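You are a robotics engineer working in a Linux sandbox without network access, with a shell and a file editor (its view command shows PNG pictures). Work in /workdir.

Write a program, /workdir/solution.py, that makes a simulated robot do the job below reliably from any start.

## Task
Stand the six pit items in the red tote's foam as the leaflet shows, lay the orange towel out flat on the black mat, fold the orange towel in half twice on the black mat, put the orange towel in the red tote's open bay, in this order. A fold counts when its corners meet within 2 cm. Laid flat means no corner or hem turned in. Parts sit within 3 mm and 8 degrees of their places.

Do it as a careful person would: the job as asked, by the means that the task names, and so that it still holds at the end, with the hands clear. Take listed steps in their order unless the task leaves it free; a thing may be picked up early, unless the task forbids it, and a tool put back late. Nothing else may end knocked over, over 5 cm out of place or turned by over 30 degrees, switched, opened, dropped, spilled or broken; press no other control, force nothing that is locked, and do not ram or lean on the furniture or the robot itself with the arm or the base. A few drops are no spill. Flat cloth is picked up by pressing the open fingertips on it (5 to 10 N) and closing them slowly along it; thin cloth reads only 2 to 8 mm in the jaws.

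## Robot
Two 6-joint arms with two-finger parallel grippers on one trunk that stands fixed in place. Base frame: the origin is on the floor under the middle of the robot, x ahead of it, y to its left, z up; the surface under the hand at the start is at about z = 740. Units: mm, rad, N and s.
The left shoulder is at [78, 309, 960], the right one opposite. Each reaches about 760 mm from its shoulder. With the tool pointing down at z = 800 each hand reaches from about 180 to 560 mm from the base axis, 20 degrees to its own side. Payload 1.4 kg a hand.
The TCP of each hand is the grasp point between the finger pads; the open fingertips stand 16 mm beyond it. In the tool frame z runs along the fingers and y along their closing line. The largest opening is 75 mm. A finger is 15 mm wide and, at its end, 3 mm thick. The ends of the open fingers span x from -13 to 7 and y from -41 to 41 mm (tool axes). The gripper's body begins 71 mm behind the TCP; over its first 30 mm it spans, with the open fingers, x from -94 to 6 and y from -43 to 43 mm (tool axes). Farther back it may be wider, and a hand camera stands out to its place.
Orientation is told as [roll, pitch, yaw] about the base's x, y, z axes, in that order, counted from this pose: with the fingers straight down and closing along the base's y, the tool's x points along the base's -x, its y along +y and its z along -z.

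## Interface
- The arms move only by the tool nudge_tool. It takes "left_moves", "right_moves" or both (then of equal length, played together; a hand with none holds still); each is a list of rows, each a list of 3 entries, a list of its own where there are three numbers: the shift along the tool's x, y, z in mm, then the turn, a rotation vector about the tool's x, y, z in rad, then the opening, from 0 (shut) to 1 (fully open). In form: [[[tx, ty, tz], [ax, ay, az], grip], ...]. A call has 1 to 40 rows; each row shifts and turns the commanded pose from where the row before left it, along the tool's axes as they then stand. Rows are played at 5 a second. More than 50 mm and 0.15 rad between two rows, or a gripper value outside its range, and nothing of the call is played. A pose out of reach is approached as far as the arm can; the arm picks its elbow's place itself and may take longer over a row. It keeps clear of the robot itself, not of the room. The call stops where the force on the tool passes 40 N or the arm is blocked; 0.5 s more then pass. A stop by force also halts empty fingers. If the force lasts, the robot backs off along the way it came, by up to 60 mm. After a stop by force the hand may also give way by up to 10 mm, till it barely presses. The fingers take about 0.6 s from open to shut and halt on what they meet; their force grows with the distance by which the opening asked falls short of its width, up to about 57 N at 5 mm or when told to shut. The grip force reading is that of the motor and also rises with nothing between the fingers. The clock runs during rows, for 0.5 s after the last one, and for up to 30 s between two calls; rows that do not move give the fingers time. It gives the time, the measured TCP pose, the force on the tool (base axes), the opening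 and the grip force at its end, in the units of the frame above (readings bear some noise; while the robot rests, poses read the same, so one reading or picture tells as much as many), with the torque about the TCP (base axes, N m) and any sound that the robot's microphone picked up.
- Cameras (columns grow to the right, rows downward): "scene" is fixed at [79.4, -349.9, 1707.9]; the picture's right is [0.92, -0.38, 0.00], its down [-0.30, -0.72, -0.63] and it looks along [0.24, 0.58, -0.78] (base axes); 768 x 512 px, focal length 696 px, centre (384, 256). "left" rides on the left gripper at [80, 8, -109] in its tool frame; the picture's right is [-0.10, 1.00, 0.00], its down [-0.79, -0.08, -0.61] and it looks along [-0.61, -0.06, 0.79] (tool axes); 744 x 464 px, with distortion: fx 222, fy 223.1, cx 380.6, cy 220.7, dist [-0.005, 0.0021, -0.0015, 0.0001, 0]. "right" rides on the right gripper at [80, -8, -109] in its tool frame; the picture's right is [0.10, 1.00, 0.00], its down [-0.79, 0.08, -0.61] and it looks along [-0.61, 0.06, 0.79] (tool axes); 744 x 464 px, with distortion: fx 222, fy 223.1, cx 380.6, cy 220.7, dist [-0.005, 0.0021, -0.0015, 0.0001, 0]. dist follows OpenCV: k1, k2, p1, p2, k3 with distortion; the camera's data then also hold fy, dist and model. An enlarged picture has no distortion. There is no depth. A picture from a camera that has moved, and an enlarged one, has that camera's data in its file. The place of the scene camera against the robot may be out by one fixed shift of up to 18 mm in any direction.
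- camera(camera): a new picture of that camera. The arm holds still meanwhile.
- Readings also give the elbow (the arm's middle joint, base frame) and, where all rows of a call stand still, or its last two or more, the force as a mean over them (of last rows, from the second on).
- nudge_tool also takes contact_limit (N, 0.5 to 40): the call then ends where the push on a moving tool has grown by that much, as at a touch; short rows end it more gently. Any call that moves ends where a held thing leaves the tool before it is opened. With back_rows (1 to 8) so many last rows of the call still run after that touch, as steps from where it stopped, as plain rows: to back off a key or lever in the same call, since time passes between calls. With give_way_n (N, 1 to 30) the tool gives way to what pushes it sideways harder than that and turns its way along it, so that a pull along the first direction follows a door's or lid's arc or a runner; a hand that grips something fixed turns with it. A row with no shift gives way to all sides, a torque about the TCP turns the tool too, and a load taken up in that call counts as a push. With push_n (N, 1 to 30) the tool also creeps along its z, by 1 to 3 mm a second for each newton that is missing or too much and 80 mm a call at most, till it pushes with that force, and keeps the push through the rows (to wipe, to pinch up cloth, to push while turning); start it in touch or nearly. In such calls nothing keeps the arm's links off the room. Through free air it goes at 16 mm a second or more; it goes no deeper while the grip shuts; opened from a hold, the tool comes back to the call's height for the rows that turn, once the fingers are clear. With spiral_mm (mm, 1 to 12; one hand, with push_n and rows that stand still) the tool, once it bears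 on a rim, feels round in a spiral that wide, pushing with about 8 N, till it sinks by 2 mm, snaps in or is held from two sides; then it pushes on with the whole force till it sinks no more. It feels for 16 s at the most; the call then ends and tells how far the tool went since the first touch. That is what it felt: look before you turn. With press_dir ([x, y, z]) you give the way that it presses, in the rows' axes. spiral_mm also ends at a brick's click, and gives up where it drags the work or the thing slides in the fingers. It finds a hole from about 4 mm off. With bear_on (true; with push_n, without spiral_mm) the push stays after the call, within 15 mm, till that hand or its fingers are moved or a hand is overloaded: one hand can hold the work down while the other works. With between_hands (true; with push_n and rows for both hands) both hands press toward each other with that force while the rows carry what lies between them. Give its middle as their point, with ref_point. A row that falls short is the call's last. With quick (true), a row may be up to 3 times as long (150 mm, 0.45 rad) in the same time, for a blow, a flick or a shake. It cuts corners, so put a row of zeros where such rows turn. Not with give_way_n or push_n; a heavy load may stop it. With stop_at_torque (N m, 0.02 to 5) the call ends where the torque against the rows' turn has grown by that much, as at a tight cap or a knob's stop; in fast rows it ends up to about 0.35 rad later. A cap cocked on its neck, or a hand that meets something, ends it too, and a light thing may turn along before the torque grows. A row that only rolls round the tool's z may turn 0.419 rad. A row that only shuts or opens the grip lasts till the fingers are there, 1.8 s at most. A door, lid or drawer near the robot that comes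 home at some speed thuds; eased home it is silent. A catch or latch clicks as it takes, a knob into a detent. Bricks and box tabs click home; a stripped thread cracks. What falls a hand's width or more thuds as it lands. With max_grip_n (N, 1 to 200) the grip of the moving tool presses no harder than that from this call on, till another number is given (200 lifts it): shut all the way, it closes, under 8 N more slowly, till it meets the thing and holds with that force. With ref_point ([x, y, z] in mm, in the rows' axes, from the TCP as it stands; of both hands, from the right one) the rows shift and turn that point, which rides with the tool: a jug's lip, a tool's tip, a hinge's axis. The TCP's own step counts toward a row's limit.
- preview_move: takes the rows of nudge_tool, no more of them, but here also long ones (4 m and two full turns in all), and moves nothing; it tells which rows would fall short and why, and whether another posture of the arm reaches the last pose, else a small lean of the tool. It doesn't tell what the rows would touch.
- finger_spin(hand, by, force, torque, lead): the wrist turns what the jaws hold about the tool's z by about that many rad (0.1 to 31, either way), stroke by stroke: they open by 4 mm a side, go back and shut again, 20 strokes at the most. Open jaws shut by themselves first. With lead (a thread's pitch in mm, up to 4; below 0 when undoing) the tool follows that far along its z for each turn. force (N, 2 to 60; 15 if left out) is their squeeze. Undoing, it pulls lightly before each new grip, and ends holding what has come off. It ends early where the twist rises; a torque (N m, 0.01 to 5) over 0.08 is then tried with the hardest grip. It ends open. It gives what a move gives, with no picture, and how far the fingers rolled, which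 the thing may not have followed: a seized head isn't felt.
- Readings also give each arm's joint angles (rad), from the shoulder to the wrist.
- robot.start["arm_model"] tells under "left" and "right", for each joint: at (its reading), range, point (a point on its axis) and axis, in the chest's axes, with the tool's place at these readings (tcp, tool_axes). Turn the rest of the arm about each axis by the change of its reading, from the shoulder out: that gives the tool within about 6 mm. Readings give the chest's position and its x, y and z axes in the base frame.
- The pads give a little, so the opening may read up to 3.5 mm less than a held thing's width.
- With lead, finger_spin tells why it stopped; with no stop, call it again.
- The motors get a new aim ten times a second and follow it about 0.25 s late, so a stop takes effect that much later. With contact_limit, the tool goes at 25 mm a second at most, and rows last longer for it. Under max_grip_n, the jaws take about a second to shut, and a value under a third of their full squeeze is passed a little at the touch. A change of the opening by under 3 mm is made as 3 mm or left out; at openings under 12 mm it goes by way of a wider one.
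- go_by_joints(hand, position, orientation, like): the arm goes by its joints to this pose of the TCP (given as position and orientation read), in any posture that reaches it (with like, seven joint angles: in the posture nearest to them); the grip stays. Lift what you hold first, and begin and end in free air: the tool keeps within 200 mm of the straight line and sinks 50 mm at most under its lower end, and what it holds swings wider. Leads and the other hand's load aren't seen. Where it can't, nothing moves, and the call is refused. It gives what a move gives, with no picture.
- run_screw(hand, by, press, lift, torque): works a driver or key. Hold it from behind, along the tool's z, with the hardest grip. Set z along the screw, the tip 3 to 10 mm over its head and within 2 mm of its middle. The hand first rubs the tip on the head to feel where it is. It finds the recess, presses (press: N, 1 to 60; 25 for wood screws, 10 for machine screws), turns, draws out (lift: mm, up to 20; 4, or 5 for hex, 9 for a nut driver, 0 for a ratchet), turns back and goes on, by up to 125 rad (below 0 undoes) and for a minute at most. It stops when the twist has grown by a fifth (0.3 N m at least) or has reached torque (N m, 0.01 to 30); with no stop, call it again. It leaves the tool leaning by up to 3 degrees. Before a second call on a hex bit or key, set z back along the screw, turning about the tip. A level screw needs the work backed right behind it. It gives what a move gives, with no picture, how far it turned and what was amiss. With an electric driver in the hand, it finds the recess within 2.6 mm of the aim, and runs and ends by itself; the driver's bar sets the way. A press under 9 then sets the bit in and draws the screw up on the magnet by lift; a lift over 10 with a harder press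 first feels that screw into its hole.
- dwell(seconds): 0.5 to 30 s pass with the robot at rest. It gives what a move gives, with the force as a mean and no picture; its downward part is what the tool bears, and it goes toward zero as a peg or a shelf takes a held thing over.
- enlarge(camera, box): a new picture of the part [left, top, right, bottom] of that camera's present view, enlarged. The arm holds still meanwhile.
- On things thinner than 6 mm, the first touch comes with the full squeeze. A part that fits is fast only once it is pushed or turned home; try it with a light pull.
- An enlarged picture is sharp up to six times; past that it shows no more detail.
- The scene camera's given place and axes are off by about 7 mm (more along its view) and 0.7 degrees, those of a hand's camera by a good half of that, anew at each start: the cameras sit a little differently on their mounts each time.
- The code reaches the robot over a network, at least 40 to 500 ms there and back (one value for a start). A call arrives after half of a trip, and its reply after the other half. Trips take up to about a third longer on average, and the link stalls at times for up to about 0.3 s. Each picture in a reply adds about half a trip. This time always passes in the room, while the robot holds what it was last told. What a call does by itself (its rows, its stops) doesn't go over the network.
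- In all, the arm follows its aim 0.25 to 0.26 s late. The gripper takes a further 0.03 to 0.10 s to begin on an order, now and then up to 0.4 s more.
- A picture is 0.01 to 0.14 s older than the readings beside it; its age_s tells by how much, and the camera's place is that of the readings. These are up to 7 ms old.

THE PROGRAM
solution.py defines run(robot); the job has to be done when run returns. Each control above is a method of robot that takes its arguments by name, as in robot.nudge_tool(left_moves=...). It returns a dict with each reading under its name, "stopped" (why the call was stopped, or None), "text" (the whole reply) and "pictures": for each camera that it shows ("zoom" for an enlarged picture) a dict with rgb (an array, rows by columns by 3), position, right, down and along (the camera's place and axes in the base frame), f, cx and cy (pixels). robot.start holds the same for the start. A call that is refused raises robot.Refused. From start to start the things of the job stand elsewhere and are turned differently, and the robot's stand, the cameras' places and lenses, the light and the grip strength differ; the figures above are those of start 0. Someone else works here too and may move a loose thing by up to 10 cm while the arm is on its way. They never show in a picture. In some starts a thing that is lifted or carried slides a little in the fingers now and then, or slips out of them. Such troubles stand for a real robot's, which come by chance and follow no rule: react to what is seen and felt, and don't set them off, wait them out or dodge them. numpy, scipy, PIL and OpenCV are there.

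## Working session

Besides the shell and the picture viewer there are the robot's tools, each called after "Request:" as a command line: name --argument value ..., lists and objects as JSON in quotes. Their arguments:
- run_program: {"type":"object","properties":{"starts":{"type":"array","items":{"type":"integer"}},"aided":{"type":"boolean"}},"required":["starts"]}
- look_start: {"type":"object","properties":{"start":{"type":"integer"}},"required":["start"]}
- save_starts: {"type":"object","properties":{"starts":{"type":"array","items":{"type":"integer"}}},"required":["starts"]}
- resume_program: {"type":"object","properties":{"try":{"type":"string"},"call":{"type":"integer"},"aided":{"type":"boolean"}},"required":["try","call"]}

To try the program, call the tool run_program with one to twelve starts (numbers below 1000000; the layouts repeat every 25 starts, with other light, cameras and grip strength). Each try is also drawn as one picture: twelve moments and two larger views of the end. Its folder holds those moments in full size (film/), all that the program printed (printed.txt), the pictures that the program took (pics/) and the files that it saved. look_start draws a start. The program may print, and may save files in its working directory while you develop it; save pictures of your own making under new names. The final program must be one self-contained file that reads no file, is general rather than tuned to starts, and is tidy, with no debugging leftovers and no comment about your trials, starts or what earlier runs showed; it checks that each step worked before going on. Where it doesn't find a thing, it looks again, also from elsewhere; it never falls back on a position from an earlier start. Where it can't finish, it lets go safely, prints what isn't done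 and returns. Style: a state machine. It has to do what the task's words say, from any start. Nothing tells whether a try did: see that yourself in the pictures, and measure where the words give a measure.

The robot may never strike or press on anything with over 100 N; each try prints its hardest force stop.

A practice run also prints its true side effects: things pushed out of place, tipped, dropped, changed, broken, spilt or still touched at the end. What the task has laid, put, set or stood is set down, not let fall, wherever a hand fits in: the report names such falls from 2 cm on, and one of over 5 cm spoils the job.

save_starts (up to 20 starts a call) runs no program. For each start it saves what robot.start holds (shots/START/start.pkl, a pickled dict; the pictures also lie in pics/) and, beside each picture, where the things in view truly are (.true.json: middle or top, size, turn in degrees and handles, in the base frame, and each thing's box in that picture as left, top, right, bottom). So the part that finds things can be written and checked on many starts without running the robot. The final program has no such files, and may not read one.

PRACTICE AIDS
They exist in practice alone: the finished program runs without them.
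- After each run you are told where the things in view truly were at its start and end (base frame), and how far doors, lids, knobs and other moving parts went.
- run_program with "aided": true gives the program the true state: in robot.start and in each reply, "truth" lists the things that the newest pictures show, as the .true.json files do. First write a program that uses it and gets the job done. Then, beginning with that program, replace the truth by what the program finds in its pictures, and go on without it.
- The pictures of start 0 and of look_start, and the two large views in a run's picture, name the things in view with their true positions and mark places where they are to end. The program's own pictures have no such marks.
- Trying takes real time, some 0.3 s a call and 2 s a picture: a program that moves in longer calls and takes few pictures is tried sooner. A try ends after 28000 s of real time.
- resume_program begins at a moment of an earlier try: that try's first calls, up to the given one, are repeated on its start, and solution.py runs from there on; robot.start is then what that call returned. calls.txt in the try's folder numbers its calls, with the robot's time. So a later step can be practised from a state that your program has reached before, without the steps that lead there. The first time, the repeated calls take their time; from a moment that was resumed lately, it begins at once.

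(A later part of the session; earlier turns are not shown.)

```bash
cd /workdir && cat src/20_picture.py src/25_station.py
```

```text
# ---------------------------------------------------------------- pictures and edge fitting

class Picture:
    """A camera's picture with its lens, its pose in the world and the pixels the robot hides."""

    def __init__(self, data, camera):
        self.camera = camera
        self.rgb = np.asarray(data["rgb"], np.float32)
        self.size = np.array(self.rgb.shape[1::-1])
        self.focal = np.array([data["f"], data.get("fy", data["f"])])
        self.centre = np.array([data["cx"], data["cy"]]) - 0.5
        self.dist = np.asarray(data.get("dist", np.zeros(5)))
        axes = np.column_stack([data["right"], data["down"], data["along"]])
        self.stated = pose(data["position"], from_rotvec(to_rotvec(axes)))
        self.frame = self.stated
        self.hidden = np.zeros(self.rgb.shape[:2], np.uint8)
        self.locked = False
        r, g, b = cv2.split(self.rgb)
        self.grey = (r + g + b) / 3
        self.red = r - np.maximum(g, b) - 1.5 * np.maximum(g - b - 0.1 * g, 0)

    @property
    def eye(self):
        return self.frame[:3, 3]

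    def depth(self, points):
        return (points - self.eye) @ self.frame[:3, 2]

    def distort(self, xy):
        x, y = xy[..., 0], xy[..., 1]
        k1, k2, p1, p2 = self.dist[:4]
        r2 = np.minimum(x * x + y * y, 6)
        k = 1 + r2 * (k1 + r2 * k2)
        return np.stack([x * k + 2 * p1 * x * y + p2 * (r2 + 2 * x * x),
                         y * k + p1 * (r2 + 2 * y * y) + 2 * p2 * x * y], -1)

    def project(self, points, frame=None):
        frame = self.frame if frame is None else frame
        local = (points - frame[:3, 3]) @ frame[:3, :3]
        depth = np.maximum(local[..., 2], length(local[..., :2]) / 8 + 1e-6)
        return self.distort(local[..., :2] / depth[..., None]) * self.focal + self.centre

    def rays(self, pixels):
        xy = (pixels - self.centre) / self.focal
        return unit(at_height(2 * xy - self.distort(xy), 1.0)) @ self.frame[:3, :3].T

    def on_plane(self, pixels, z):
        rays = self.rays(pixels)
        return self.eye + rays * ((z - self.eye[2]) / np.minimum(rays[..., 2:], -1e-3))

    def sample(self, image, pixels):
        flat = pixels.reshape(-1, 2).astype(np.float32)
        rows = np.resize(flat, (len(flat) // 1024 + 1, 1024, 2))
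        values = cv2.remap(image, rows, None, cv2.INTER_LINEAR, borderMode=cv2.BORDER_REPLICATE)
        return values.reshape((-1,) + image.shape[2:])[:len(flat)].reshape(pixels.shape[:-1] + image.shape[2:])

    def within(self, pixels, border=3):
        return ((pixels > border) & (pixels < self.size - 1 - border)).all(-1)

    def shows(self, pixels):
        return self.within(pixels) & (self.sample(self.hidden, pixels) == 0)

    def hide_hull(self, points, margin):
        hull = cv2.convexHull(np.int32(self.project(points)))
        width = 2 * margin * self.focal[0] / max(np.median(self.depth(points)), 50)
        cv2.fillConvexPoly(self.hidden, hull, 255)
        cv2.polylines(self.hidden, [hull], True, 255, max(1, int(width)))

    def hide_balls(self, points, radii):
        for pixel, depth, radius in zip(self.project(points), self.depth(points), radii):
            if depth > 2 * radius:
                slant = np.hypot(1, length((pixel - self.centre) / self.focal))
                cv2.circle(self.hidden, np.int32(pixel).tolist(), int(radius * slant * self.focal[0] / depth), 255, -1)

    def profiles(self, image, pixels, normals, steps):
        """The image across each edge, averaged a little along it."""
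        along = np.arange(-2, 3)[:, None] * (normals[:, None, None, ::-1] * [1, -1])
        across = pixels[:, None] + steps[:, None] * normals[:, None]
        return self.sample(image, across[:, :, None] + along).mean(2)


def rise(profiles):
    """Height of the step at each place of profiles that are sampled every half pixel."""
    return 5 * gaussian_filter1d(profiles, 2, axis=1, order=1)


def any_step(picture, pixels, normals, steps):
    return length(rise(picture.profiles(picture.rgb, pixels, normals, steps)))


def image_normals(project, points, tangents, outward):
    """Unit normals of edges in the picture, and pixels per mm along them."""
    pixels = project(points)
    normals = unit(project(points + tangents) - pixels)[:, ::-1] * [1, -1]
    scale = np.sum((project(points + outward) - pixels) * normals, 1)
    return normals * np.where(scale < 0, -1, 1)[:, None], abs(scale)


@dataclass
class Edges:
    """Sample points of a model's edges in one picture."""
    project: object     # change of the parameters -> pixels
    normals: np.ndarray
    respond: object     # pixels, normals, steps -> edge strength at each step
    noise: object       # pixels


@dataclass
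class Fit:
    change: np.ndarray
    cov: np.ndarray
    matched: int = 0
    share: float = 0.0


def search_edges(strength, steps, slope, start, cov):
    """The parameters whose edges best meet the measured strengths, by annealed sampling."""
    rng = np.random.default_rng(0)
    root = np.linalg.cholesky(cov)
    gain = slope @ root
    merit = np.maximum(strength, 0) / (np.maximum(strength, 0) + 20)
    rows = np.arange(len(slope))
    pool = rng.normal(size=(2500, len(cov)))
    slack = steps[-1] / 6
    while True:
        width = max(slack * 2, 1)
        blurred = gaussian_filter1d(maximum_filter1d(merit, int(width) | 1, axis=1), width / 2, axis=1)
        columns = np.clip(np.rint((pool @ gain.T - slope @ start - steps[0]) * 2), 0, len(steps) - 1)
        score = blurred[rows, columns.astype(int)].mean(1) - 0.002 * np.sum(pool ** 2, 1)
        best = pool[np.argsort(-score)[:25]]
        if slack < 1:
            return root @ best[0]
        spread = np.linalg.inv(gain.T @ gain / len(gain) * len(cov) / slack ** 2 + 4 * np.eye(len(cov)))
        jitter = rng.normal(size=(1000, len(cov))) @ np.linalg.cholesky(spread).T
        pool = np.vstack([best, np.repeat(best, 40, 0) + jitter])
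        slack *= 0.72


def nearest_peaks(strength, steps, expected, window):
    """Sub-pixel offset of the best edge near each expected offset, and whether there is one."""
    before, middle, after = strength[:, :-2], strength[:, 1:-1], strength[:, 2:]
    apart = (steps[1:-1] - expected[:, None]) / window[:, None]
    merit = np.where((middle >= before) & (middle > after) & (middle > 7), middle * (1 - apart ** 2), 0)
    pick = np.arange(len(merit)), merit.argmax(1)
    bend = np.minimum(before[pick] - 2 * middle[pick] + after[pick], -1e-6)
    fine = np.clip(0.25 * (before[pick] - after[pick]) / bend, -0.5, 0.5)
    return steps[1:-1][pick[1]] + fine, merit[pick] > 0


def fit_edges(edges_at, cov):
    """Robust fit of a model's edges, under a zero-mean prior on the change of its parameters."""
    change, probe = np.zeros(len(cov)), np.sqrt(np.diag(cov)) * 0.01
    prior = np.linalg.inv(cov)
    for stage in range(3):
        sets = [edges for edges in edges_at(change) if len(edges.normals)]
        if sum(len(edges.normals) for edges in sets) < 12:
            return Fit(np.zeros(len(cov)), cov)
        pixels = [edges.project(change) for edges in sets]
        slope = np.vstack([np.column_stack([np.sum((edges.project(change + d) - at) * edges.normals, 1)
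                                            for d in np.diag(probe)]) for edges, at in zip(sets, pixels)]) / probe
        noise = np.concatenate([np.broadcast_to(edges.noise, len(edges.normals)) for edges in sets])
        doubt = np.percentile(np.sqrt(np.sum(slope @ cov * slope, 1)), 80) if stage == 0 else 0
        reach = int(min(3 * doubt + 5 * np.median(noise), 110))
        steps = np.arange(-reach - 8, reach + 8.1, 0.5)
        strength = np.vstack([edges.respond(at, edges.normals, steps) for edges, at in zip(sets, pixels)])
        strength, steps, start = strength[:, 16:-16], steps[16:-16], change
        if stage == 0:
            change = search_edges(strength, steps, slope, start, cov)
        for window in (4, 3, 3) if stage < 2 else (3, 2, 2):
            found, valid = nearest_peaks(strength, steps, slope @ (change - start), window * noise)
            for _ in range(3):
                miss = (found - slope @ (change - start)) / noise
                weight = valid / noise ** 2 / (1 + (miss / (0.25 * window)) ** 2)
                information = prior + slope.T * weight @ slope
                change = np.linalg.solve(information, slope.T * weight @ (found + slope @ start))
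    matched = valid & (abs(miss) < 0.8)
    return Fit(change, np.linalg.inv(information), int(matched.sum()), float(matched.mean()))
# ---------------------------------------------------------------- the mat, the tote and the calibration

MAT_HALF = np.array([165.0, 230.0])
MAT_LINE_HALF = np.array([157.15, 222.0])
MAT_HEIGHT = 742.0
TOTE_HALF = np.array([150.0, 130.0])
TOTE_BESIDE_MAT = np.array([-10.0, -390.0])
RIM_TOP, FOAM_TOP, POCKET_FLOOR, BAY_FLOOR = 26.0, 24.0, 12.0, 2.0
BAY_MIDDLE, BAY_HALF = np.array([46.5, 0.0]), np.array([100.0, 127.0])
FOAM_MIDDLE, FOAM_HALF = np.array([-102.0, 0.0]), np.array([45.0, 126.8])
POCKET_GAP = 0.7
# Middle in the tote's frame, then the radius or the half sides of what belongs there.
POCKETS = {"pink grease pot": ((-78, -60), (14,)), "purple step gauge": ((-78, 35), (7, 40)),
           "blue cleaner bottle": ((-120, 42), (10.5,)), "yellow oil bottle": ((-120, 92), (13,)),
           "green battery tin": ((-120, -78), (16, 28)), "clear wheel tube": ((-120, -12), (16,))}
RED_LINE, TOTE_RIM, FOAM_EDGE, POCKET_RIM, POCKET_FOOT = range(5)


def ring(count):
    angles = np.arange(count) * 2 * np.pi / count
    return np.column_stack([np.cos(angles), np.sin(angles)])


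def outline(half, spacing, inset=0.0):
    """Points and outward normals round a circle (one half size) or a rectangle (two)."""
    if len(half) == 1:
        normals = ring(int(2 * np.pi * half[0] / spacing))
        return normals * half[0], normals
    points, normals = [], []
    for normal in ring(4).round():
        along = normal[::-1]
        end = abs(along @ half) - inset
        for t in np.linspace(-end, end, max(2, int(2 * end / spacing))):
            points.append(normal * half + t * along)
            normals.append(normal)
    return np.array(points), np.array(normals)


def station_model(filled):
    """Edge points, their outward normals and kinds; all but the red line are in the tote's frame."""
    parts = [(RED_LINE, (0, 0), 0.1, outline(MAT_LINE_HALF, 9, 8)),
             (TOTE_RIM, (0, 0), RIM_TOP, outline(TOTE_HALF, 12, 14)),
             (FOAM_EDGE, FOAM_MIDDLE, FOAM_TOP + 0.8, outline(FOAM_HALF, 9, 10))]
    for name, (middle, half) in POCKETS.items():
        if name not in filled:
            edge = outline(np.add(half, POCKET_GAP), 4.5, 4)
            parts += [(POCKET_RIM, middle, FOAM_TOP, edge), (POCKET_FOOT, middle, POCKET_FLOOR, edge)]
    return (np.vstack([at_height(edge[0] + middle, z) for _, middle, z, edge in parts]),
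            np.vstack([at_height(edge[1], 0.0) for *_, edge in parts]),
            np.concatenate([np.full(len(edge[0]), kind) for kind, *_, edge in parts]))


def station_edges(picture, tote, model, change):
    """The station's edges as the camera, moved by change[:6], sees them with the tote moved by the rest."""
    def placed(d, points, kinds):
        return np.where((kinds == RED_LINE)[:, None], points, carry(flat_pose(*(tote + d[6:])), points))

    local, outward, kinds = model
    frame = twisted(picture.frame, change)
    points = placed(change, local, kinds)
    outward = placed(change, local + outward, kinds) - points
    normals, scale = image_normals(lambda p: picture.project(p, frame), points, np.cross(UP, outward), outward)
    view = frame[:3, 3] - points
    facing = np.sum(view * outward, 1) / view[:, 2]
    seen = picture.shows(picture.project(points, frame)) & (scale > 0.12)
    seen &= (kinds != TOTE_RIM) | (facing < 0)
    seen &= (kinds != POCKET_RIM) | (facing > 0.02)
    seen &= (kinds != POCKET_FOOT) | ((facing * scale < -0.35) & (length(view[:, :2]) < 0.7 * view[:, 2]))
    local, kinds, scale = local[seen], kinds[seen], scale[seen]

    def respond(pixels, directions, steps):
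        red = picture.profiles(picture.red, pixels, directions, steps)
        grey = picture.profiles(picture.grey, pixels, directions, steps)
        strength = rise(np.where((kinds >= POCKET_RIM)[:, None], grey, red))
        strength[kinds == TOTE_RIM] *= -1
        widths = np.where(kinds == RED_LINE, np.clip(np.rint(scale * 4), 2, 24), 0)
        for width in set(widths) - {0}:
            strength[widths == width] = -2.5 * width ** 2 * gaussian_filter1d(red[widths == width], width, order=2)
        return strength

    return [Edges(lambda d: picture.project(placed(d, local, kinds), twisted(picture.frame, d)),
                  normals[seen], respond, np.maximum(1.0, scale * np.where(kinds == FOAM_EDGE, 0.9, 0.45)))]


def finger_edges(picture, mount, opening, change):
    """The straight edges of both fingers, as seen from the camera's mount moved by change."""
    lines = np.array([[(6.5, 2.3, 8.3), (6.5, 6.1, -13)], [(6.5, 7.3, -17), (6.5, 17.0, -40)],
                      [(2, 0, 16), (-5, 0, 16)], [(-7.8, 0, 14.65), (-27.8, 0, -7.25)]])
    share = np.linspace(0, 1, 12)[:, None, None]
    points = (lines[:, 0] + share * (lines[:, 1] - lines[:, 0])).reshape(-1, 3) + [0, opening / 2, 0]
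    tangents = np.tile(unit(lines[:, 1] - lines[:, 0]), (len(share), 1))
    points, tangents = (np.vstack([rows, rows * [1, -1, 1]]) for rows in (points, tangents))
    frame = twisted(mount, change)
    seen = picture.within(picture.project(points, frame))
    normals, _ = image_normals(lambda p: picture.project(p, frame), points[seen], tangents[seen], UP)
    return [Edges(lambda d: picture.project(points[seen], twisted(mount, d)), normals,
                  lambda *where: any_step(picture, *where), max(1.0, picture.focal[0] / 500))]


def station_guesses(picture):
    """Likely poses (x, y, yaw) of the mat in the base frame, from where the picture is red."""
    cell, half = 8.0, 72
    x, y = np.meshgrid(np.arange(-450, 1400, cell), np.arange(-1200, 1200, cell), indexing="ij")
    pixels = picture.project(np.stack([x, y, np.full_like(x, MAT_HEIGHT + 8)], -1), picture.stated)
    inside = picture.within(pixels)
    area = np.float32(picture.red > 18 + 0.15 * picture.grey)
    line = cv2.morphologyEx(cv2.GaussianBlur(picture.red, (0, 0), 0.8), cv2.MORPH_TOPHAT, np.ones((9, 9)))
    line = cv2.dilate(np.float32((line > 16) & (picture.red > 0)), np.ones((5, 5)))
    area, line = (np.float32(picture.sample(image, pixels) * inside) for image in (area, line))
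    line = cv2.GaussianBlur(line, (0, 0), 1.5)
    grid = (np.moveaxis(np.indices((2 * half + 1,) * 2), 0, -1) - half) * cell
    found = []
    for yaw in np.radians(np.arange(-100, 100, 4)):
        local = grid @ turn_about(2, yaw)[:2, :2]
        off_line = (abs(local) - MAT_LINE_HALF).max(-1)
        off_bay = (abs(local - TOTE_BESIDE_MAT - BAY_MIDDLE) - BAY_HALF).max(-1)
        score = 0
        for image, on, off in ((line, abs(off_line) < 6, abs(abs(off_line) - 35) < 6),
                               (area, off_bay < 0, abs(off_bay - 35) < 20)):
            score = score + cv2.matchTemplate(image, np.float32(on / on.sum() - off / off.sum()), cv2.TM_CCORR)
        i, j = np.unravel_index(score.argmax(), score.shape)
        found.append((score[i, j], x[i + half, 0], y[0, j + half], yaw))
    return [guess[1:] for guess in sorted(found, reverse=True)[:3]]


class Calibration:
    """Kalman filter over the robot's stand, the tote's place, the cameras' mounts and the arms' errors."""

    JOINT_AXES = (2, 1, 1, 1, 0, 2)
    LINK_MASSES = (0, 1.5, 1.0, 0.5, 0.4, 0.7)
    PLAY = np.r_[[0.002] * 3, [0.004] * 3, [0.5] * 3]

    def __init__(self, mat):
        links = [np.r_[np.where(np.arange(3) == axis, 0.025, 0.004), [1.2] * 3] for axis in self.JOINT_AXES]
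        doubts = {"stand": [0.002, 0.002, 0.06, 25, 25, 3], "tote": [15, 15, 0.04], "scene": [0.009] * 3 + [12] * 3}
        for hand in HANDS:
            doubts[hand, "links"] = np.r_[np.concatenate(links), [0.004] * 6, [0.004] * 6]
            doubts[hand, "play"] = self.PLAY
            doubts[hand, "mount"] = [0.005] * 3 + [3.0] * 3
        ends = np.cumsum([len(doubt) for doubt in doubts.values()])
        self.part = {name: slice(end - len(doubt), end) for (name, doubt), end in zip(doubts.items(), ends)}
        self.cov = np.diag(np.concatenate(list(doubts.values())) ** 2)
        self.mean = np.zeros(len(self.cov))
        self.mean[self.part["tote"]] = [*TOTE_BESIDE_MAT, 0]
        self.first_stand = inverse(flat_pose(*mat, MAT_HEIGHT))
        self.last_seen = {hand: np.zeros(6) for hand in HANDS}

    def __getitem__(self, name):
        return self.mean[self.part[name]]

    @property
    def base(self):
        """The base frame's pose in the world."""
        return twisted(np.eye(4), self["stand"]) @ self.first_stand

    @property
    def tote(self):
        return flat_pose(*self["tote"])

    def mount(self, hand):
        return twisted(camera_mount(hand), self[hand, "mount"])

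    def error_slopes(self, hand, q):
        """How the link errors (offsets, sag, backlash) and the passing play twist the tool, in base axes."""
        frames = link_frames(hand, q)
        places = np.array([frame[:3, 3] for frame in frames])
        middles = (places[:-1] + places[1:]) / 2
        links, joints, loads = [], [], []
        for i, (frame, axis) in enumerate(zip(frames, self.JOINT_AXES)):
            turn = frame[:3, :3]
            links.append(np.block([[turn, np.zeros((3, 3))], [np.cross(turn.T, places[6] - places[i]).T, turn]]))
            joints.append(links[-1][:, axis])
            loads.append(np.cross(self.LINK_MASSES[i:] @ (middles[i:] - places[i]), UP) @ turn[:, axis] / 100)
        joints, loads = np.array(joints).T, np.array(loads)
        return (np.hstack(links + [joints * loads, joints * np.tanh(loads / 0.15)]),
                np.hstack([joints, np.eye(6)[:, 3:]]))

    def play_left(self, hand, q):
        return np.exp(-length(q - self.last_seen[hand]) / 1.5 - 0.03)

    def error(self, hand, q):
        links, play = self.error_slopes(hand, q)
        return links @ self[hand, "links"] + play @ self[hand, "play"] * self.play_left(hand, q) / np.exp(-0.03)

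    def true_pose(self, hand, read, q):
        return self.base @ twisted(read, self.error(hand, q))

    def reading_for(self, hand, tool):
        """What the arm reads when its tool truly is at this world pose."""
        wanted = read = inverse(self.base) @ tool
        for _ in range(2):
            read = twisted(wanted, -self.error(hand, solve_joints(hand, read)[0]))
        return read

    def slope(self, name):
        return np.eye(len(self.mean))[self.part[name]]

    def absorb(self, slope, fit):
        prior = slope @ self.cov @ slope.T
        gain = np.linalg.solve(prior, slope @ self.cov).T
        self.mean += gain @ fit.change
        self.cov -= gain @ (prior - fit.cov) @ gain.T
        self.cov = (self.cov + self.cov.T) / 2

    def loosen(self, name, doubt):
        self.cov[self.part[name], self.part[name]] += np.diag(np.square(doubt))

    def see_fingers(self, picture, opening):
        slope = self.slope((picture.camera, "mount"))
        mount = self.mount(picture.camera)
        fit = fit_edges(lambda d: finger_edges(picture, mount, opening, d), slope @ self.cov @ slope.T)
        if fit.share > 0.7:
            self.absorb(slope, fit)
        return fit.share > 0.7

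    def camera_frame(self, picture, read, q):
        """The camera's world pose, and the slope of its twist against the filter's state."""
        def lever(turn, origin):
            return np.block([[turn, np.zeros((3, 3))], [np.cross(turn.T, frame[:3, 3] - origin).T, turn]])

        name, base = picture.camera, self.base
        if name == "scene":
            frame = base @ twisted(picture.stated, self["scene"])
            slope = lever(base[:3, :3], frame[:3, 3]) @ self.slope("scene")
        else:
            tool = self.true_pose(name, read, q)
            frame = tool @ self.mount(name)
            links, play = self.error_slopes(name, q)
            slope = (lever(base[:3, :3], tool[:3, 3])
                     @ (links @ self.slope((name, "links")) + play @ self.slope((name, "play")))
                     + lever(tool[:3, :3], frame[:3, 3]) @ self.slope((name, "mount")))
        return frame, slope + lever(np.eye(3), self["stand"][3:]) @ self.slope("stand")

    def see_station(self, picture, read=None, q=None, filled=()):
        """Matches the mat and the tote in the picture, learns from it and sets the picture's pose."""
        if picture.camera != "scene":
            kept, part = self.play_left(picture.camera, q), self.part[picture.camera, "play"]
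            self.mean[part] *= kept
            self.cov[part] *= kept
            self.cov[:, part] *= kept
            self.loosen((picture.camera, "play"), self.PLAY * np.sqrt(1 - kept ** 2))
            self.last_seen[picture.camera] = q
        picture.frame, slope = self.camera_frame(picture, read, q)
        slope = np.vstack([slope, self.slope("tote")])
        model = station_model(filled)
        fit = fit_edges(lambda d: station_edges(picture, self["tote"], model, d), slope @ self.cov @ slope.T)
        picture.locked = fit.matched >= 25 and fit.share > 0.45
        if picture.locked:
            self.absorb(slope, fit)
            picture.frame = twisted(picture.frame, fit.change)
        return fit


def find_station(pictures):
    """A calibration started from the best match of the mat and the tote in any of the pictures."""
    best, most = None, 50
    for picture in pictures:
        for guess in station_guesses(picture):
            calibration = Calibration(guess)
            picture.frame = calibration.base @ picture.stated
            doubt = np.r_[[0.025 if picture.camera == "scene" else 0.05] * 3, [12] * 3, 8, 8, 0.02]
            model = station_model(())
            fit = fit_edges(lambda d: station_edges(picture, calibration["tote"], model, d), np.diag(doubt ** 2))
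            merit = fit.matched * fit.share * (2 if picture.camera == "scene" else 1)
            if merit > most:
                best, most = calibration, merit
    return best
```

```bash
cd /workdir && cat src/30_rig.py; cat dev/harness.py dev/off.py dev/build.py dev/e1.py
```

```text
# ---------------------------------------------------------------- moving and looking

@dataclass
class Block:
    """An upright obstacle: the pose of its foot, its radius or half sides, and its height."""
    frame: np.ndarray
    half: tuple
    height: float

    def distance(self, points):
        local = (points - self.frame[:3, 3]) @ self.frame[:3, :3]
        across = length(local[..., :2])[..., None] if len(self.half) == 1 else abs(local[..., :2])
        out = np.concatenate([across - self.half, local[..., 2:] - self.height], -1)
        return length(np.maximum(out, 0)) + np.minimum(out.max(-1), 0)


def room_distance(points):
    """Distance to what stands round the mat: sill, window, leaflet, and the next table's things."""
    x, y, z = np.moveaxis(points, -1, 0)
    sill = np.maximum(320 - y, z - 140)
    window = 385 - y
    leaflet = np.maximum(np.maximum(0.9 * (172 + 0.45 * z - x), y - 40), z - 270)
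    next_table = np.maximum(y + 565, z - 80)
    return np.minimum(np.minimum(sill, window), np.minimum(leaflet, next_table))


def between(a, b, speed, turn_speed=0.12):
    """Poses on the straight way from a to b, one for each row."""
    twist = twist_between(a, b)
    count = int(np.ceil(max(length(twist[3:]) / speed, length(twist[:3]) / turn_speed, 1)))
    return [twisted(a, twist * (i + 1) / count) for i in range(count)]


class Rig:
    """The robot, moved and read in the world frame."""

    def __init__(self, robot):
        self.robot = robot
        self.readings = dict(robot.start)
        self.aim = {hand: self.read(hand) for hand in HANDS}
        self.opening = {hand: min(self.width(hand), FULL_OPENING) for hand in HANDS}
        self.calibration = None
        self.blocks = {}
        self.filled = set()
        self.load = dict.fromkeys(HANDS)

    def call(self, control, **arguments):
        try:
            reply = getattr(self.robot, control)(**arguments)
        except self.robot.Refused as refusal:
            raise StepFailed(f"{control} was refused: {refusal}") from refusal
        self.readings.update(reply)
        return reply

    def read(self, hand):
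        turn = Rotation.from_euler("xyz", self.readings[hand + "_orientation"]).as_matrix()
        return pose(self.readings[hand + "_position"], turn @ TOOL_DOWN)

    def joints(self, hand):
        return np.delete(self.readings[hand + "_joint angles"], 2)

    def width(self, hand):
        return self.readings[hand + "_gripper_width"]

    def tool(self, hand):
        return self.calibration.true_pose(hand, self.read(hand), self.joints(hand))

    def root(self, hand):
        return carry(self.calibration.base, arm_root(hand)[None])[0]

    def solve(self, hand, tools):
        return solve_joints(hand, inverse(self.calibration.base) @ tools)

    def body(self, hand, q, opening=None):
        """World points and radii of the whole arm and of what it holds."""
        arm, arm_radii = arm_balls(hand, q)
        points, radii = hand_balls(self.opening[hand] if opening is None else opening)
        if self.load[hand] is not None:
            points, radii = np.vstack([points, self.load[hand]]), np.r_[radii, np.zeros(len(self.load[hand]))]
        points = np.concatenate([carry(link_frames(hand, q)[6], points), arm], -2)
        return carry(self.calibration.base, points), np.r_[radii, arm_radii]

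    def bulk(self, hand, q):
        """A few large balls round the arm, for keeping the two arms apart."""
        arm, radii = arm_balls(hand, q)
        balls = np.vstack([HAND_BALLS, [(-5, 0, -5, 25), (-25, 35, -55, 40), (-25, -35, -55, 40), (-60, 0, -85, 55)]])
        points = np.concatenate([carry(link_frames(hand, q)[6], balls[:, :3]), arm], -2)
        return carry(self.calibration.base, points), np.r_[balls[:, 3], radii]

    def arms_apart(self, hand, q, other_q):
        (a, a_radii), (b, b_radii) = self.bulk(hand, q), self.bulk(OTHER[hand], other_q)
        return (length(a[..., :, None, :] - b[..., None, :, :]) - a_radii[:, None] - b_radii).min((-1, -2))

    def distance(self, points, spare=()):
        """Distance from points to the nearest obstacle that is not spared."""
        base = self.calibration.base
        blocks = {"trunk": Block(base @ pose([40, 0, 0]), (135, 445), 860),
                  "mast": Block(base @ pose([-30, 0, 0]), (60,), 2000),
                  "tote": Block(self.calibration.tote, tuple(TOTE_HALF), RIM_TOP), **self.blocks}
        nearest = room_distance(points)
        if "table" not in spare:
            nearest = np.minimum(nearest, points[..., 2])
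        for name, block in blocks.items():
            if name not in spare:
                nearest = np.minimum(nearest, block.distance(points))
        return nearest

    def clearance(self, hand, q, spare=(), opening=None):
        points, radii = self.body(hand, q, opening)
        return (self.distance(points, spare) - radii).min(-1)

    def play(self, aims, openings=None, **options):
        """Plays base-frame aims row by row; tells why the robot stopped, or None."""
        count = max(len(way) for way in aims.values())
        for first in range(0, count, 40):
            moves, reached = {}, dict(self.aim)
            for hand, way in aims.items():
                rows = moves[hand + "_moves"] = []
                widths = np.broadcast_to((openings or {}).get(hand, self.opening[hand]), count)
                for i in range(first, min(first + 40, count)):
                    goal = way[min(i, len(way) - 1)]
                    step = inverse(reached[hand]) @ goal
                    reached[hand], self.opening[hand] = goal, float(np.clip(widths[i], 0, FULL_OPENING))
                    rows.append([step[:3, 3].tolist(), to_rotvec(step[:3, :3]).tolist(),
                                 self.opening[hand] / FULL_OPENING])
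            stopped = self.call("nudge_tool", **moves, **options)["stopped"]
            for hand in aims:
                behind = twist_between(reached[hand], self.read(hand))
                strayed = length(behind[3:]) > 25 or length(behind[:3]) > 0.1
                self.aim[hand] = self.read(hand) if stopped or strayed or "push_n" in options else reached[hand]
            if stopped:
                return stopped
        return None

    def follow(self, ways, openings=None, **options):
        """Takes the hands through world poses, one for each row."""
        aims = {hand: [self.aim[hand]] + [self.calibration.reading_for(hand, tool) for tool in way]
                for hand, way in ways.items()}
        lead = {hand: between(way[0], way[1], 48, 0.145)[:-1] for hand, way in aims.items()}
        extra = max(len(rows) for rows in lead.values())
        aims = {hand: way[:1] * (extra - len(lead[hand])) + lead[hand] + way[1:] for hand, way in aims.items()}
        return self.play(aims, openings, **options)

    def move(self, hand, goal, speed=30, opening=None, **options):
        """Takes one hand straight to a world pose, at so many mm a row."""
        way = between(self.aim[hand], self.calibration.reading_for(hand, goal), speed)
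        return self.play({hand: way}, None if opening is None else {hand: opening}, **options)

    def shift(self, hand, by, speed=20, **options):
        """Shifts the hand's aim by a world vector."""
        goal = shifted(self.aim[hand], np.asarray(by) @ self.calibration.base[:3, :3])
        return self.play({hand: between(self.aim[hand], goal, speed)}, **options)

    def settle(self, hand, goal, within=0.6, tries=5):
        """Works the soft, sticky joints up to a nearby pose."""
        for _ in range(tries):
            miss = twist_between(self.read(hand), self.calibration.reading_for(hand, goal))
            if length(miss[3:]) < within and length(miss[:3]) < 0.02:
                return
            aim = twisted(self.aim[hand], miss * np.repeat([0.5, 0.9], 3))
            self.play({hand: between(self.aim[hand], aim, 10) + [aim]})

    def grip(self, hand, opening, rows=1, **options):
        widths = np.linspace(min(self.width(hand), FULL_OPENING), opening, rows + 1)[1:]
        return self.play({hand: [self.aim[hand]] * rows}, {hand: widths}, **options)

    def route(self, hand, goal_q, spare=()):
        """Postures on a clear way through the joints' space."""
        start, other_q = self.joints(hand), self.joints(OTHER[hand])
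        share = np.linspace(0, 1, 25)[:, None]
        straight = start + share * (goal_q - start)
        rng = np.random.default_rng(0)

        def room(q):
            return np.minimum(self.clearance(hand, q, spare), self.arms_apart(hand, q, other_q))

        ends = room(np.array([start, goal_q]))
        need = np.minimum(25, np.minimum(ends[0] - 1 + 120 * share[:, 0], ends[1] - 1 + 120 * share[::-1, 0]))
        bow, shape = np.zeros((2, 6)), np.sin(np.pi * share * [1, 2])
        for size, count in ((0, 1), (0.2, 60), (0.3, 80), (0.3, 80), (0.2, 80)):
            bows = bow + size * rng.normal(size=(count, 2, 6)) * [[1], [0.4]] * [0.5, 1, 1, 1, 0.5, 0.3]
            bows[0] = bow
            ways = np.clip(straight + shape @ bows, np.minimum(JOINT_LOW + 0.02, straight),
                           np.maximum(JOINT_HIGH - 0.02, straight))
            lack = np.maximum(need - room(ways), 0)
            best = np.argmin(lack.sum(1) + 3 * length(bows.reshape(count, -1)))
            bow = bows[best]
            if lack[best].max() < 1:
                return ways[best]
        if (room(ways[best]) < np.minimum(need, 8)).any():
            raise StepFailed(f"the {hand} arm has no clear way")
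        return ways[best]

    def travel(self, hand, goal, opening=None, spare=(), speed=45):
        """Takes one hand through free air to a world pose."""
        goal_q, margin = solve_joints(hand, self.calibration.reading_for(hand, goal))
        if margin < -0.25:
            raise StepFailed(f"the {hand} arm does not reach")
        way = self.route(hand, np.clip(goal_q, JOINT_LOW + 0.01, JOINT_HIGH - 0.01), spare)
        tools = link_frames(hand, way)[6]
        steps = np.array([twist_between(a, b) for a, b in zip(tools, tools[1:])])
        time = np.r_[0, np.cumsum(np.maximum(length(steps[:, 3:]) / speed, length(steps[:, :3]) / 0.135) + 1e-6)]
        rows = np.linspace(0, time[-1], int(np.ceil(time[-1])) + 1)[1:]
        aims = list(link_frames(hand, np.column_stack([np.interp(rows, time, angles) for angles in way.T]))[6])
        aims = between(self.aim[hand], aims[0], 49, 0.148) + aims[1:] + aims[-1:]
        stopped = self.play({hand: aims}, None if opening is None else {hand: opening})
        if stopped or length(self.read(hand)[:3, 3] - aims[-1][:3, 3]) > 25:
            raise StepFailed(f"the {hand} arm fell short ({stopped})")

    def rest_pose(self, hand):
        """A raised pose near the arm's own shoulder that is clear of the room and of the work."""
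        swings = np.radians(np.arange(-50, 80, 10))
        q = np.tile([0, -0.55, 2.15, 1.2, np.pi / 2, 0], (len(swings), 1))
        q[:, 0] = -swings
        merit = np.minimum(self.clearance(hand, q), 50) + 10 * swings
        return self.calibration.base @ link_frames(hand, q[merit.argmax()])[6]

    def rest(self, hand):
        goal = self.rest_pose(hand)
        if length(goal[:3, 3] - self.tool(hand)[:3, 3]) > 60:
            self.travel(hand, goal)

    def register(self, picture):
        """Finds the picture's true pose, with the robot's own parts masked out."""
        hand = picture.camera
        arm = () if hand == "scene" else (self.read(hand), self.joints(hand))
        picture.frame, _ = self.calibration.camera_frame(picture, *(arm or (None, None)))
        for other in HANDS:
            tool = self.tool(other)
            parts = [finger_points(self.width(other), side) for side in (1, -1)] + [BODY_CORNERS]
            if other == hand:
                parts = [piece for finger in parts[:2] for piece in (finger[:24], finger[18:])] + parts[2:]
                parts.append(np.array(list(itertools.product((-14, -44), (-32, 32), (-100, -175))), float))
            else:
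                picture.hide_balls(*self.body(other, self.joints(other)))
            for points in parts + ([] if self.load[other] is None else [self.load[other]]):
                if other == hand or picture.depth(carry(tool, points)).min() > 30:
                    picture.hide_hull(carry(tool, points), 1.5 if other == hand else 6)
        self.calibration.see_station(picture, *arm, filled=self.filled)
        return picture

    def look(self, camera, around=None, margin=15):
        """A registered picture; enlarged round the given world points, if any."""
        if around is None:
            return self.register(Picture(self.call("camera", camera=camera)["pictures"][camera], camera))
        lens = Picture(self.robot.start["pictures"][camera], camera)
        arm = (None, None) if camera == "scene" else (self.read(camera), self.joints(camera))
        lens.frame, _ = self.calibration.camera_frame(lens, *arm)
        pixels = np.clip(lens.project(around), 0, lens.size)
        low, high = pixels.min(0) - margin, pixels.max(0) + margin
        size = lens.size * np.clip(((high - low) / lens.size).max(), 1 / 5.5, 0.97)
        corner = np.clip((low + high - size) / 2, 0, lens.size - size)
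        reply = self.call("enlarge", camera=camera, box=np.r_[corner, corner + size].astype(int).tolist())
        return self.register(Picture(reply["pictures"]["zoom"], camera))

    def viewpoint(self, hand, target, distance, steep=1.0):
        """A clear tool pose whose camera sees the target, ahead of the fingertips, from high above."""
        azimuth, lean, roll, far, ahead = (grid.ravel() for grid in np.meshgrid(
            heading(target - self.root(hand)) + np.radians([-30, -15, 0, 15, 30]), np.radians(np.arange(-18, 80, 8)),
            [0.0], distance * np.array([0.85, 1, 1.2, 1.5]), np.radians([12, 18, 24, 30])))
        turn = tool_turn(azimuth, lean, roll)
        sight = np.column_stack([-np.sin(ahead), 0 * ahead, np.cos(ahead)]) * far[:, None]
        tools = pose(target - np.einsum("nij,nj->ni", turn, sight + camera_mount(hand)[:3, 3]), turn)
        q, margin = self.solve(hand, tools)
        cost = (steep * abs(lean + ahead) + abs(np.log(far / distance)) + 1.5 * abs(ahead - 0.3)
                + 0.2 * abs(q[:, 5]) + 20 * np.maximum(0.1 - margin, 0)
                + 0.1 * np.maximum(35 - self.clearance(hand, q), 0))
        return tools[cost.argmin()]

    def make_way(self, hand, goal):
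        """Rests the other arm if it is near this hand's way to the goal."""
        way = np.linspace(self.joints(hand), self.solve(hand, goal)[0], 8)
        if self.arms_apart(hand, way, self.joints(OTHER[hand])).min() < 70:
            self.rest(OTHER[hand])

    def go(self, hand, goal, **options):
        self.make_way(hand, goal)
        self.travel(hand, goal, **options)
import sys, os, time, pickle, traceback, io
class Spy:
    def __init__(s, robot):
        s.r = robot; s.start = robot.start; s.Refused = robot.Refused; s.n = 0; s.truth = {}; s.t0=time.time(); s.rig=None
        s.upd(robot.start); s.log=open('log.txt','w',buffering=1)
    def upd(s, r):
        for t in r.get('truth') or []: s.truth[t['name']] = t
    def __getattr__(s, name):
        def f(**k):
            t = time.time(); r = getattr(s.r, name)(**k); s.n += 1; s.upd(r)
            o = f'  [{s.n}] {name} '
            for h in ('left','right'):
                if h+'_moves' in k and name=='nudge_tool':
                    o += f"{h[0]}x{len(k[h+'_moves'])} p{r[h+'_position']} F{r[h+'_wrist_force']} w{r[h+'_gripper_width']} g{r[h+'_grip_force']} "
            o += ' '.join(f'{a}={b}' for a, b in k.items() if not a.endswith('_moves'))
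            extra=[l for l in r['text'].split('\n') if not l.startswith(('left_','right_','time_s','chest','taken','enlarged')) and 'joints allow' not in l]
            s.log.write(o + f" t={r.get('time_s')} real={time.time()-t:.1f} {r['stopped'] or ''} {extra or ''}\n")
            return r
        return f
SPY=None
def dbg(*a): SPY.log.write(' '.join(str(np.round(x,2) if isinstance(x,(np.ndarray,float)) else x) for x in a)+'\n')
def keep(name,obj): pickle.dump(obj,open(name+'.pkl','wb'))
def picdump(p): return dict(camera=p.camera,rgb=p.rgb.astype(np.uint8),focal=p.focal,centre=p.centre,dist=p.dist,frame=p.frame,hidden=p.hidden,locked=p.locked)
def wtruth(name):
    m=SPY.truth['black mat']; W=inverse(flat_pose(m['top'][0],m['top'][1],np.radians(m['yaw']+90),742.)); t=SPY.truth[name]
    if 'own_corners' in t: return carry(W,np.array(t['own_corners'])).round(), t['lies_open']
    return carry(W,np.array([t['centre']]))[0].round(1), t['yaw']-m['yaw']-90, t['tilt']
_see=Calibration.see_station
def _see2(self,p,*a,**k):
    f=_see(self,p,*a,**k)
    if SPY:
        dbg(f'     fix {p.camera} {f.matched} {f.share:.2f} d',np.degrees(f.change[:3]).round(1),f.change[3:6].round(1),'sd',np.sqrt(np.diag(f.cov))[3:6].round(1))
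        d=picdump(p); d['truth']=dict(SPY.truth)
        if SPY.rig and SPY.rig.calibration: d['tools']={h:SPY.rig.tool(h) for h in HANDS}; d['widths']={h:SPY.rig.width(h) for h in HANDS}; d['tote']=self.tote
        d['rgb']=cv2.imencode('.png',d['rgb'])[1]; d['hidden']=cv2.imencode('.png',d['hidden'])[1]
        keep(f'p{SPY.n:03d}_{p.camera}',d)
    return f
Calibration.see_station=_see2
_init=Rig.__init__
def _init2(self,robot): _init(self,robot); SPY.rig=self
Rig.__init__=_init2
def harness(fn):
    def run(robot):
        global SPY
        np.set_printoptions(suppress=True,linewidth=200)
        SPY = Spy(robot); out=sys.stdout; sys.stdout=SPY.log
        try: fn(SPY)
        except Exception: SPY.log.write(traceback.format_exc()); out.write(traceback.format_exc()[-600:])
        sys.stdout=out; print('real %.0f s'%(time.time()-SPY.t0))
    return run
import pickle,json,glob,time,sys
from lib import *
from mont import mont
np.set_printoptions(suppress=True,linewidth=200)
def wt(T,name):
    m=T['black mat']; W=inverse(flat_pose(m['top'][0],m['top'][1],np.radians(m['yaw']+90),742.)); t=T[name]
    if 'own_corners' in t: return carry(W,np.array(t['own_corners']))
    c=carry(W,np.array([t['centre']]))[0]; return flat_pose(c[0],c[1],np.radians(t['yaw']-m['yaw']-90),t['foot_top_z'][0]-742)
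class FakeRobot:
    Refused=ValueError
    def __init__(s,d): s.start=d
def start(s):
    import os
    fn=f'/tmp/st{s}.pkl'
    d=pickle.load(open(f'/workdir/shots/{s}/start.pkl','rb')); T={}
    for f in glob.glob(f'/workdir/shots/{s}/pics/*.true.json'):
        for t in json.load(open(f))['things']: T[t['name']]=t
    rig=Rig(FakeRobot(d)); pics=[Picture(d['pictures'][c],c) for c in('scene','left','right')]
    if os.path.exists(fn):
        rig.calibration,X=pickle.load(open(fn,'rb'))
        for p,x in zip(pics,X): p.frame,p.hidden,p.locked=x
        return rig,pics,T
    rig.calibration=find_station(pics)
    for p in pics:
        if p.camera!='scene': rig.calibration.see_fingers(p,75.)
        rig.register(p)
    pickle.dump((rig.calibration,[(p.frame,p.hidden,p.locked) for p in pics]),open(fn,'wb'))
    return rig,pics,T
def loadpic(f):
    d=pickle.load(open(f,'rb'))
    p=Picture(dict(rgb=cv2.imdecode(d['rgb'],1),f=d['focal'][0],fy=d['focal'][1],cx=d['centre'][0]+.5,cy=d['centre'][1]+.5,dist=d['dist'],right=[1,0,0],down=[0,1,0],along=[0,0,1],position=[0,0,0]),d['camera'])
    p.frame=d['frame']; p.hidden=cv2.imdecode(d['hidden'],0); p.locked=d['locked']; p.d=d
    return p
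def bgr(p): return np.ascontiguousarray(p.rgb[...,::-1].astype(np.uint8))
import glob,sys
parts=[open(f).read().rstrip()+'\n' for f in sorted(glob.glob('/workdir/src/*.py'))]
code='\n\n'.join(parts)
open('/workdir/dev/lib.py','w').write(code)
if len(sys.argv)>1:
    if sys.argv[1]!='final':
        code+='\n\n'+open('/workdir/dev/harness.py').read()+'\n\n'+open(sys.argv[1]).read()
    open('/workdir/solution.py','w').write(code)
    compile(code,'solution.py','exec')
@harness
def run(robot):
    rig=Rig(robot)
    pics=[Picture(robot.start['pictures'][c],c) for c in('scene','left','right')]
    cal=rig.calibration=find_station(pics)
    for p in pics:
        if p.camera!='scene': cal.see_fingers(p,75.)
        rig.register(p)
    for name in POCKETS:
        c,yaw,_=wtruth(name); rig.blocks[name]=Block(flat_pose(c[0],c[1],0),(20,),2*c[2])
    c=wtruth('orange towel')[0].mean(0); rig.blocks['towel']=Block(flat_pose(c[0],c[1],0),(100,),80)
    for h in('right','left'):
        for name in POCKETS:
            c,yaw,_=wtruth(name)
            rig.go(h,rig.viewpoint(h,c,190,-0.3 if h=='left' else 1)); rig.look(h); rig.look(h,c+45*np.vstack([np.eye(3),-np.eye(3)]),3)
    del rig.blocks['towel']
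    h='left'; p=np.array([-10,110,130.]); T=pose(p,tool_turn(heading(p-rig.root(h)),0.))
    rig.go(h,T,opening=60); rig.move(h,shifted(T,-100*UP)); rig.look(h); rig.grip(h,0,5); rig.look(h)
    rig.move(h,T); rig.look('scene')
    rig.move(h,pose([-10,110,280],tool_turn(-.3,.6))); rig.look('scene'); dbg(wtruth('orange towel'))
    rig.move(h,pose([-10,110,430],tool_turn(-.3,1.3))); rig.look('scene'); dbg(wtruth('orange towel'));rig.look(h); rig.look('right')
    rig.call('dwell',seconds=2); rig.look('scene'); dbg(wtruth('orange towel'))
```

View /workdir/start0/pics/000_scene.png

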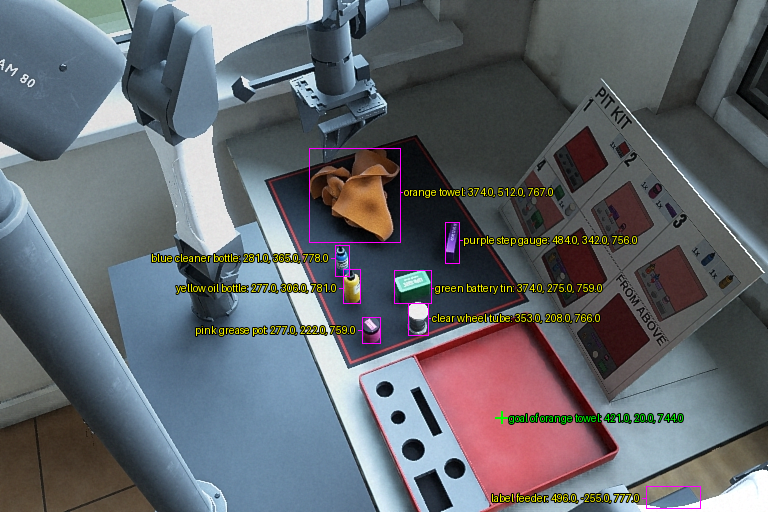

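```bash
cd /workdir && ls runs/007_start1 runs/007_start1/pics | head -100; cat runs/007_start1/log.txt | tail -40; cat dev/t_col.py; cat dev/mont.py
```

```text
runs/007_start1:
calls.txt
film
film.png
log.txt
p000_left.pkl
p000_right.pkl
p000_scene.pkl
p003_right.pkl
p004_right.pkl
p006_right.pkl
p007_right.pkl
p009_right.pkl
p010_right.pkl
p012_right.pkl
p013_right.pkl
p015_right.pkl
p016_right.pkl
p018_right.pkl
p019_right.pkl
p022_left.pkl
p023_left.pkl
p025_left.pkl
p026_left.pkl
p028_left.pkl
p029_left.pkl
p031_left.pkl
p032_left.pkl
p034_left.pkl
p035_left.pkl
p037_left.pkl
p038_left.pkl
p041_left.pkl
p043_left.pkl
p045_scene.pkl
p047_scene.pkl
p049_scene.pkl
p050_left.pkl
p051_right.pkl
p053_scene.pkl
pics
printed.txt
solution.py

runs/007_start1/pics:
000_left.json
000_left.png
000_right.json
000_right.png
000_scene.json
000_scene.png
004_right.json
004_right.png
005_zoom.json
005_zoom.png
008_right.json
008_right.png
009_zoom.json
009_zoom.png
011_right.json
011_right.png
012_zoom.json
012_zoom.png
014_right.json
014_right.png
015_zoom.json
015_zoom.png
018_right.json
018_right.png
019_zoom.json
019_zoom.png
021_right.json
021_right.png
022_zoom.json
022_zoom.png
026_left.json
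026_left.png
027_zoom.json
027_zoom.png
030_left.json
030_left.png
031_zoom.json
031_zoom.png
033_left.json
033_left.png
034_zoom.json
034_zoom.png
037_left.json
037_left.png
038_zoom.json
038_zoom.png
040_left.json
040_left.png
041_zoom.json
041_zoom.png
044_left.json
044_left.png
045_zoom.json
045_zoom.png
048_left.json
  [36] nudge_tool lx10 p[435.9, -0.4, 833.3] F[2.4, -2.0, -0.8] w75.0 g0.2  t=41.9 real=1.2  
  [37] camera camera=left t=None real=1.4  
     fix left 208 0.93 d [ 0.2  0.1 -0.2] [-0.6 -0.8 -0.5] sd [0.5 0.3 0.3]
  [38] enlarge camera=left box=[318, 104, 472, 200] t=None real=1.2  ['4.83 times; it has an f, cx and cy of its own']
     fix left 21 0.91 d [-0. -0.  0.] [ 0. -0.  0.] sd [0.5 0.3 0.3]
  [39] nudge_tool lx9 p[427.5, 267.4, 865.5] F[5.7, -0.2, 0.4] w60.0 g0.0  t=44.9 real=1.1  
  [40] nudge_tool lx4 p[429.6, 267.9, 784.3] F[1.0, -1.6, 6.0] w60.0 g0.0  t=46.3 real=1.3  
  [41] camera camera=left t=None real=1.3  
     fix left 63 0.81 d [-0.3 -0.1  0. ] [-0.3 -0.5  1.4] sd [0.8 0.7 0.6]
  [42] nudge_tool lx5 p[429.7, 262.6, 783.9] F[-1.0, -1.2, 4.3] w13.0 g51.3  t=50.3 real=7.2  
  [43] camera camera=left t=None real=1.5  
     fix left 72 0.82 d [-0.1 -0.   0. ] [-0.2 -0.4  0. ] sd [0.6 0.6 0.5]
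  [44] nudge_tool lx4 p[424.3, 266.5, 863.0] F[-3.2, 0.3, -1.6] w12.6 g49.3  t=51.8 real=3.0  
  [45] camera camera=scene t=None real=1.1  
     fix scene 143 0.99 d [-0. -0. -0.] [-0.   0.2  0.2] sd [0.9 0.8 1.5]
  [46] nudge_tool lx6 p[426.2, 270.7, 1016.3] F[3.9, -0.2, 1.7] w12.5 g47.9  t=53.7 real=3.4  
  [47] camera camera=scene t=None real=1.2  
     fix scene 141 0.97 d [-0.  0. -0.] [-0.   0.1  0.2] sd [0.8 0.7 1.3]
(array([[-18., 180., 135.],
       [ 46.,  49.,  57.],
       [-65., 103., 214.],
       [ 45., 150., 131.]]), 0.13)
  [48] nudge_tool lx6 p[428.1, 270.5, 1164.6] F[1.9, -0.3, 3.3] w12.3 g47.2  t=55.7 real=2.9  
  [49] camera camera=scene t=None real=1.2  
     fix scene 144 0.99 d [-0.  0. -0.] [0.  0.1 0.2] sd [0.8 0.7 1.2]
(array([[ 10., 160., 267.],
       [ 87.,  47., 237.],
       [-19.,  88., 346.],
       [ 69., 158., 299.]]), 0.13)
  [50] camera camera=left t=None real=1.7  
     fix left 0 0.00 d [0. 0. 0.] [0. 0. 0.] sd [2.1 1.4 2. ]
  [51] camera camera=right t=None real=2.0  
     fix right 45 1.00 d [ 0.2 -0.2  0. ] [ 1.8  1.9 -0.5] sd [1.5 2.1 1.9]
  [52] dwell seconds=2 t=58.8 real=4.0  
  [53] camera camera=scene t=None real=1.1  
     fix scene 142 1.00 d [-0.  0. -0.] [0.  0.  0.1] sd [0.8 0.7 1.1]
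(array([[  8., 148., 261.],
       [ 85.,  50., 236.],
       [-19.,  88., 346.],
       [ 69., 160., 300.]]), 0.14)
from off import *
S={}
for s in range(32):
    rig,pics,T=start(s)
    for p in pics:
        hsv=cv2.cvtColor(p.rgb/255,cv2.COLOR_RGB2HSV)
        pts={n:carry(wt(T,n),np.array([[0,0,3.],[0,0,8],[0,0,12]])) for n in POCKETS}
        pts['towel']=wt(T,'orange towel').mean(0)+at_height(ring(8)*25,10.)
        pts['foam']=carry(rig.calibration.tote,np.array([[-78,-20,24.],[-78,100,24],[-78,-100,24]]))
        pts['bay']=carry(rig.calibration.tote,np.array([[40,-60,2.],[40,60,2],[0,0,2]]))
        pts['mat']=np.array([[140,200,0.],[-140,200,0],[140,0,0]])
        pts['wood']=np.array([[20,-590,0.],[-170,-600,0],[220,-700,0]])
        for n,P in pts.items():
            u=p.project(P); ok=p.shows(u)
            if ok.all(): S.setdefault(n,[]).append(np.median(p.sample(hsv,u.round()),0))
for n,v in S.items():
    v=np.array(v); print(f'{n:22}',len(v),*[np.percentile(v[:,k],[3,10,50,90,97]).round(2 if k else 0) for k in range(3)])
import pickle,numpy as np,cv2,sys
def mont(ims,cols,out,scale=1):
    h,w=ims[0].shape[:2]
    rows=(len(ims)+cols-1)//cols
    M=np.zeros((rows*h,cols*w,3),np.uint8)
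    for i,im in enumerate(ims):
        if im.shape[:2]!=(h,w): im=cv2.resize(im,(w,h))
        M[i//cols*h:(i//cols+1)*h,i%cols*w:(i%cols+1)*w]=im
    if scale!=1: M=cv2.resize(M,None,fx=scale,fy=scale,interpolation=cv2.INTER_AREA)
    cv2.imwrite(out,M)
if __name__=='__main__':
    out=sys.argv[1]; cols=int(sys.argv[2]); sc=float(sys.argv[3])
    ims=[]
    for f in sys.argv[4:]:
        im=cv2.imread(f); cv2.putText(im,'/'.join(f.split('/')[-3:]),(5,25),0,0.8,(0,255,255),2); ims.append(im)
    mont(ims,cols,out,sc)
```

```bash
cd /workdir && python3 dev/mont.py /tmp/m.png 3 0.7 runs/007_start1/pics/*_zoom.png
```

```text
(no output)
```

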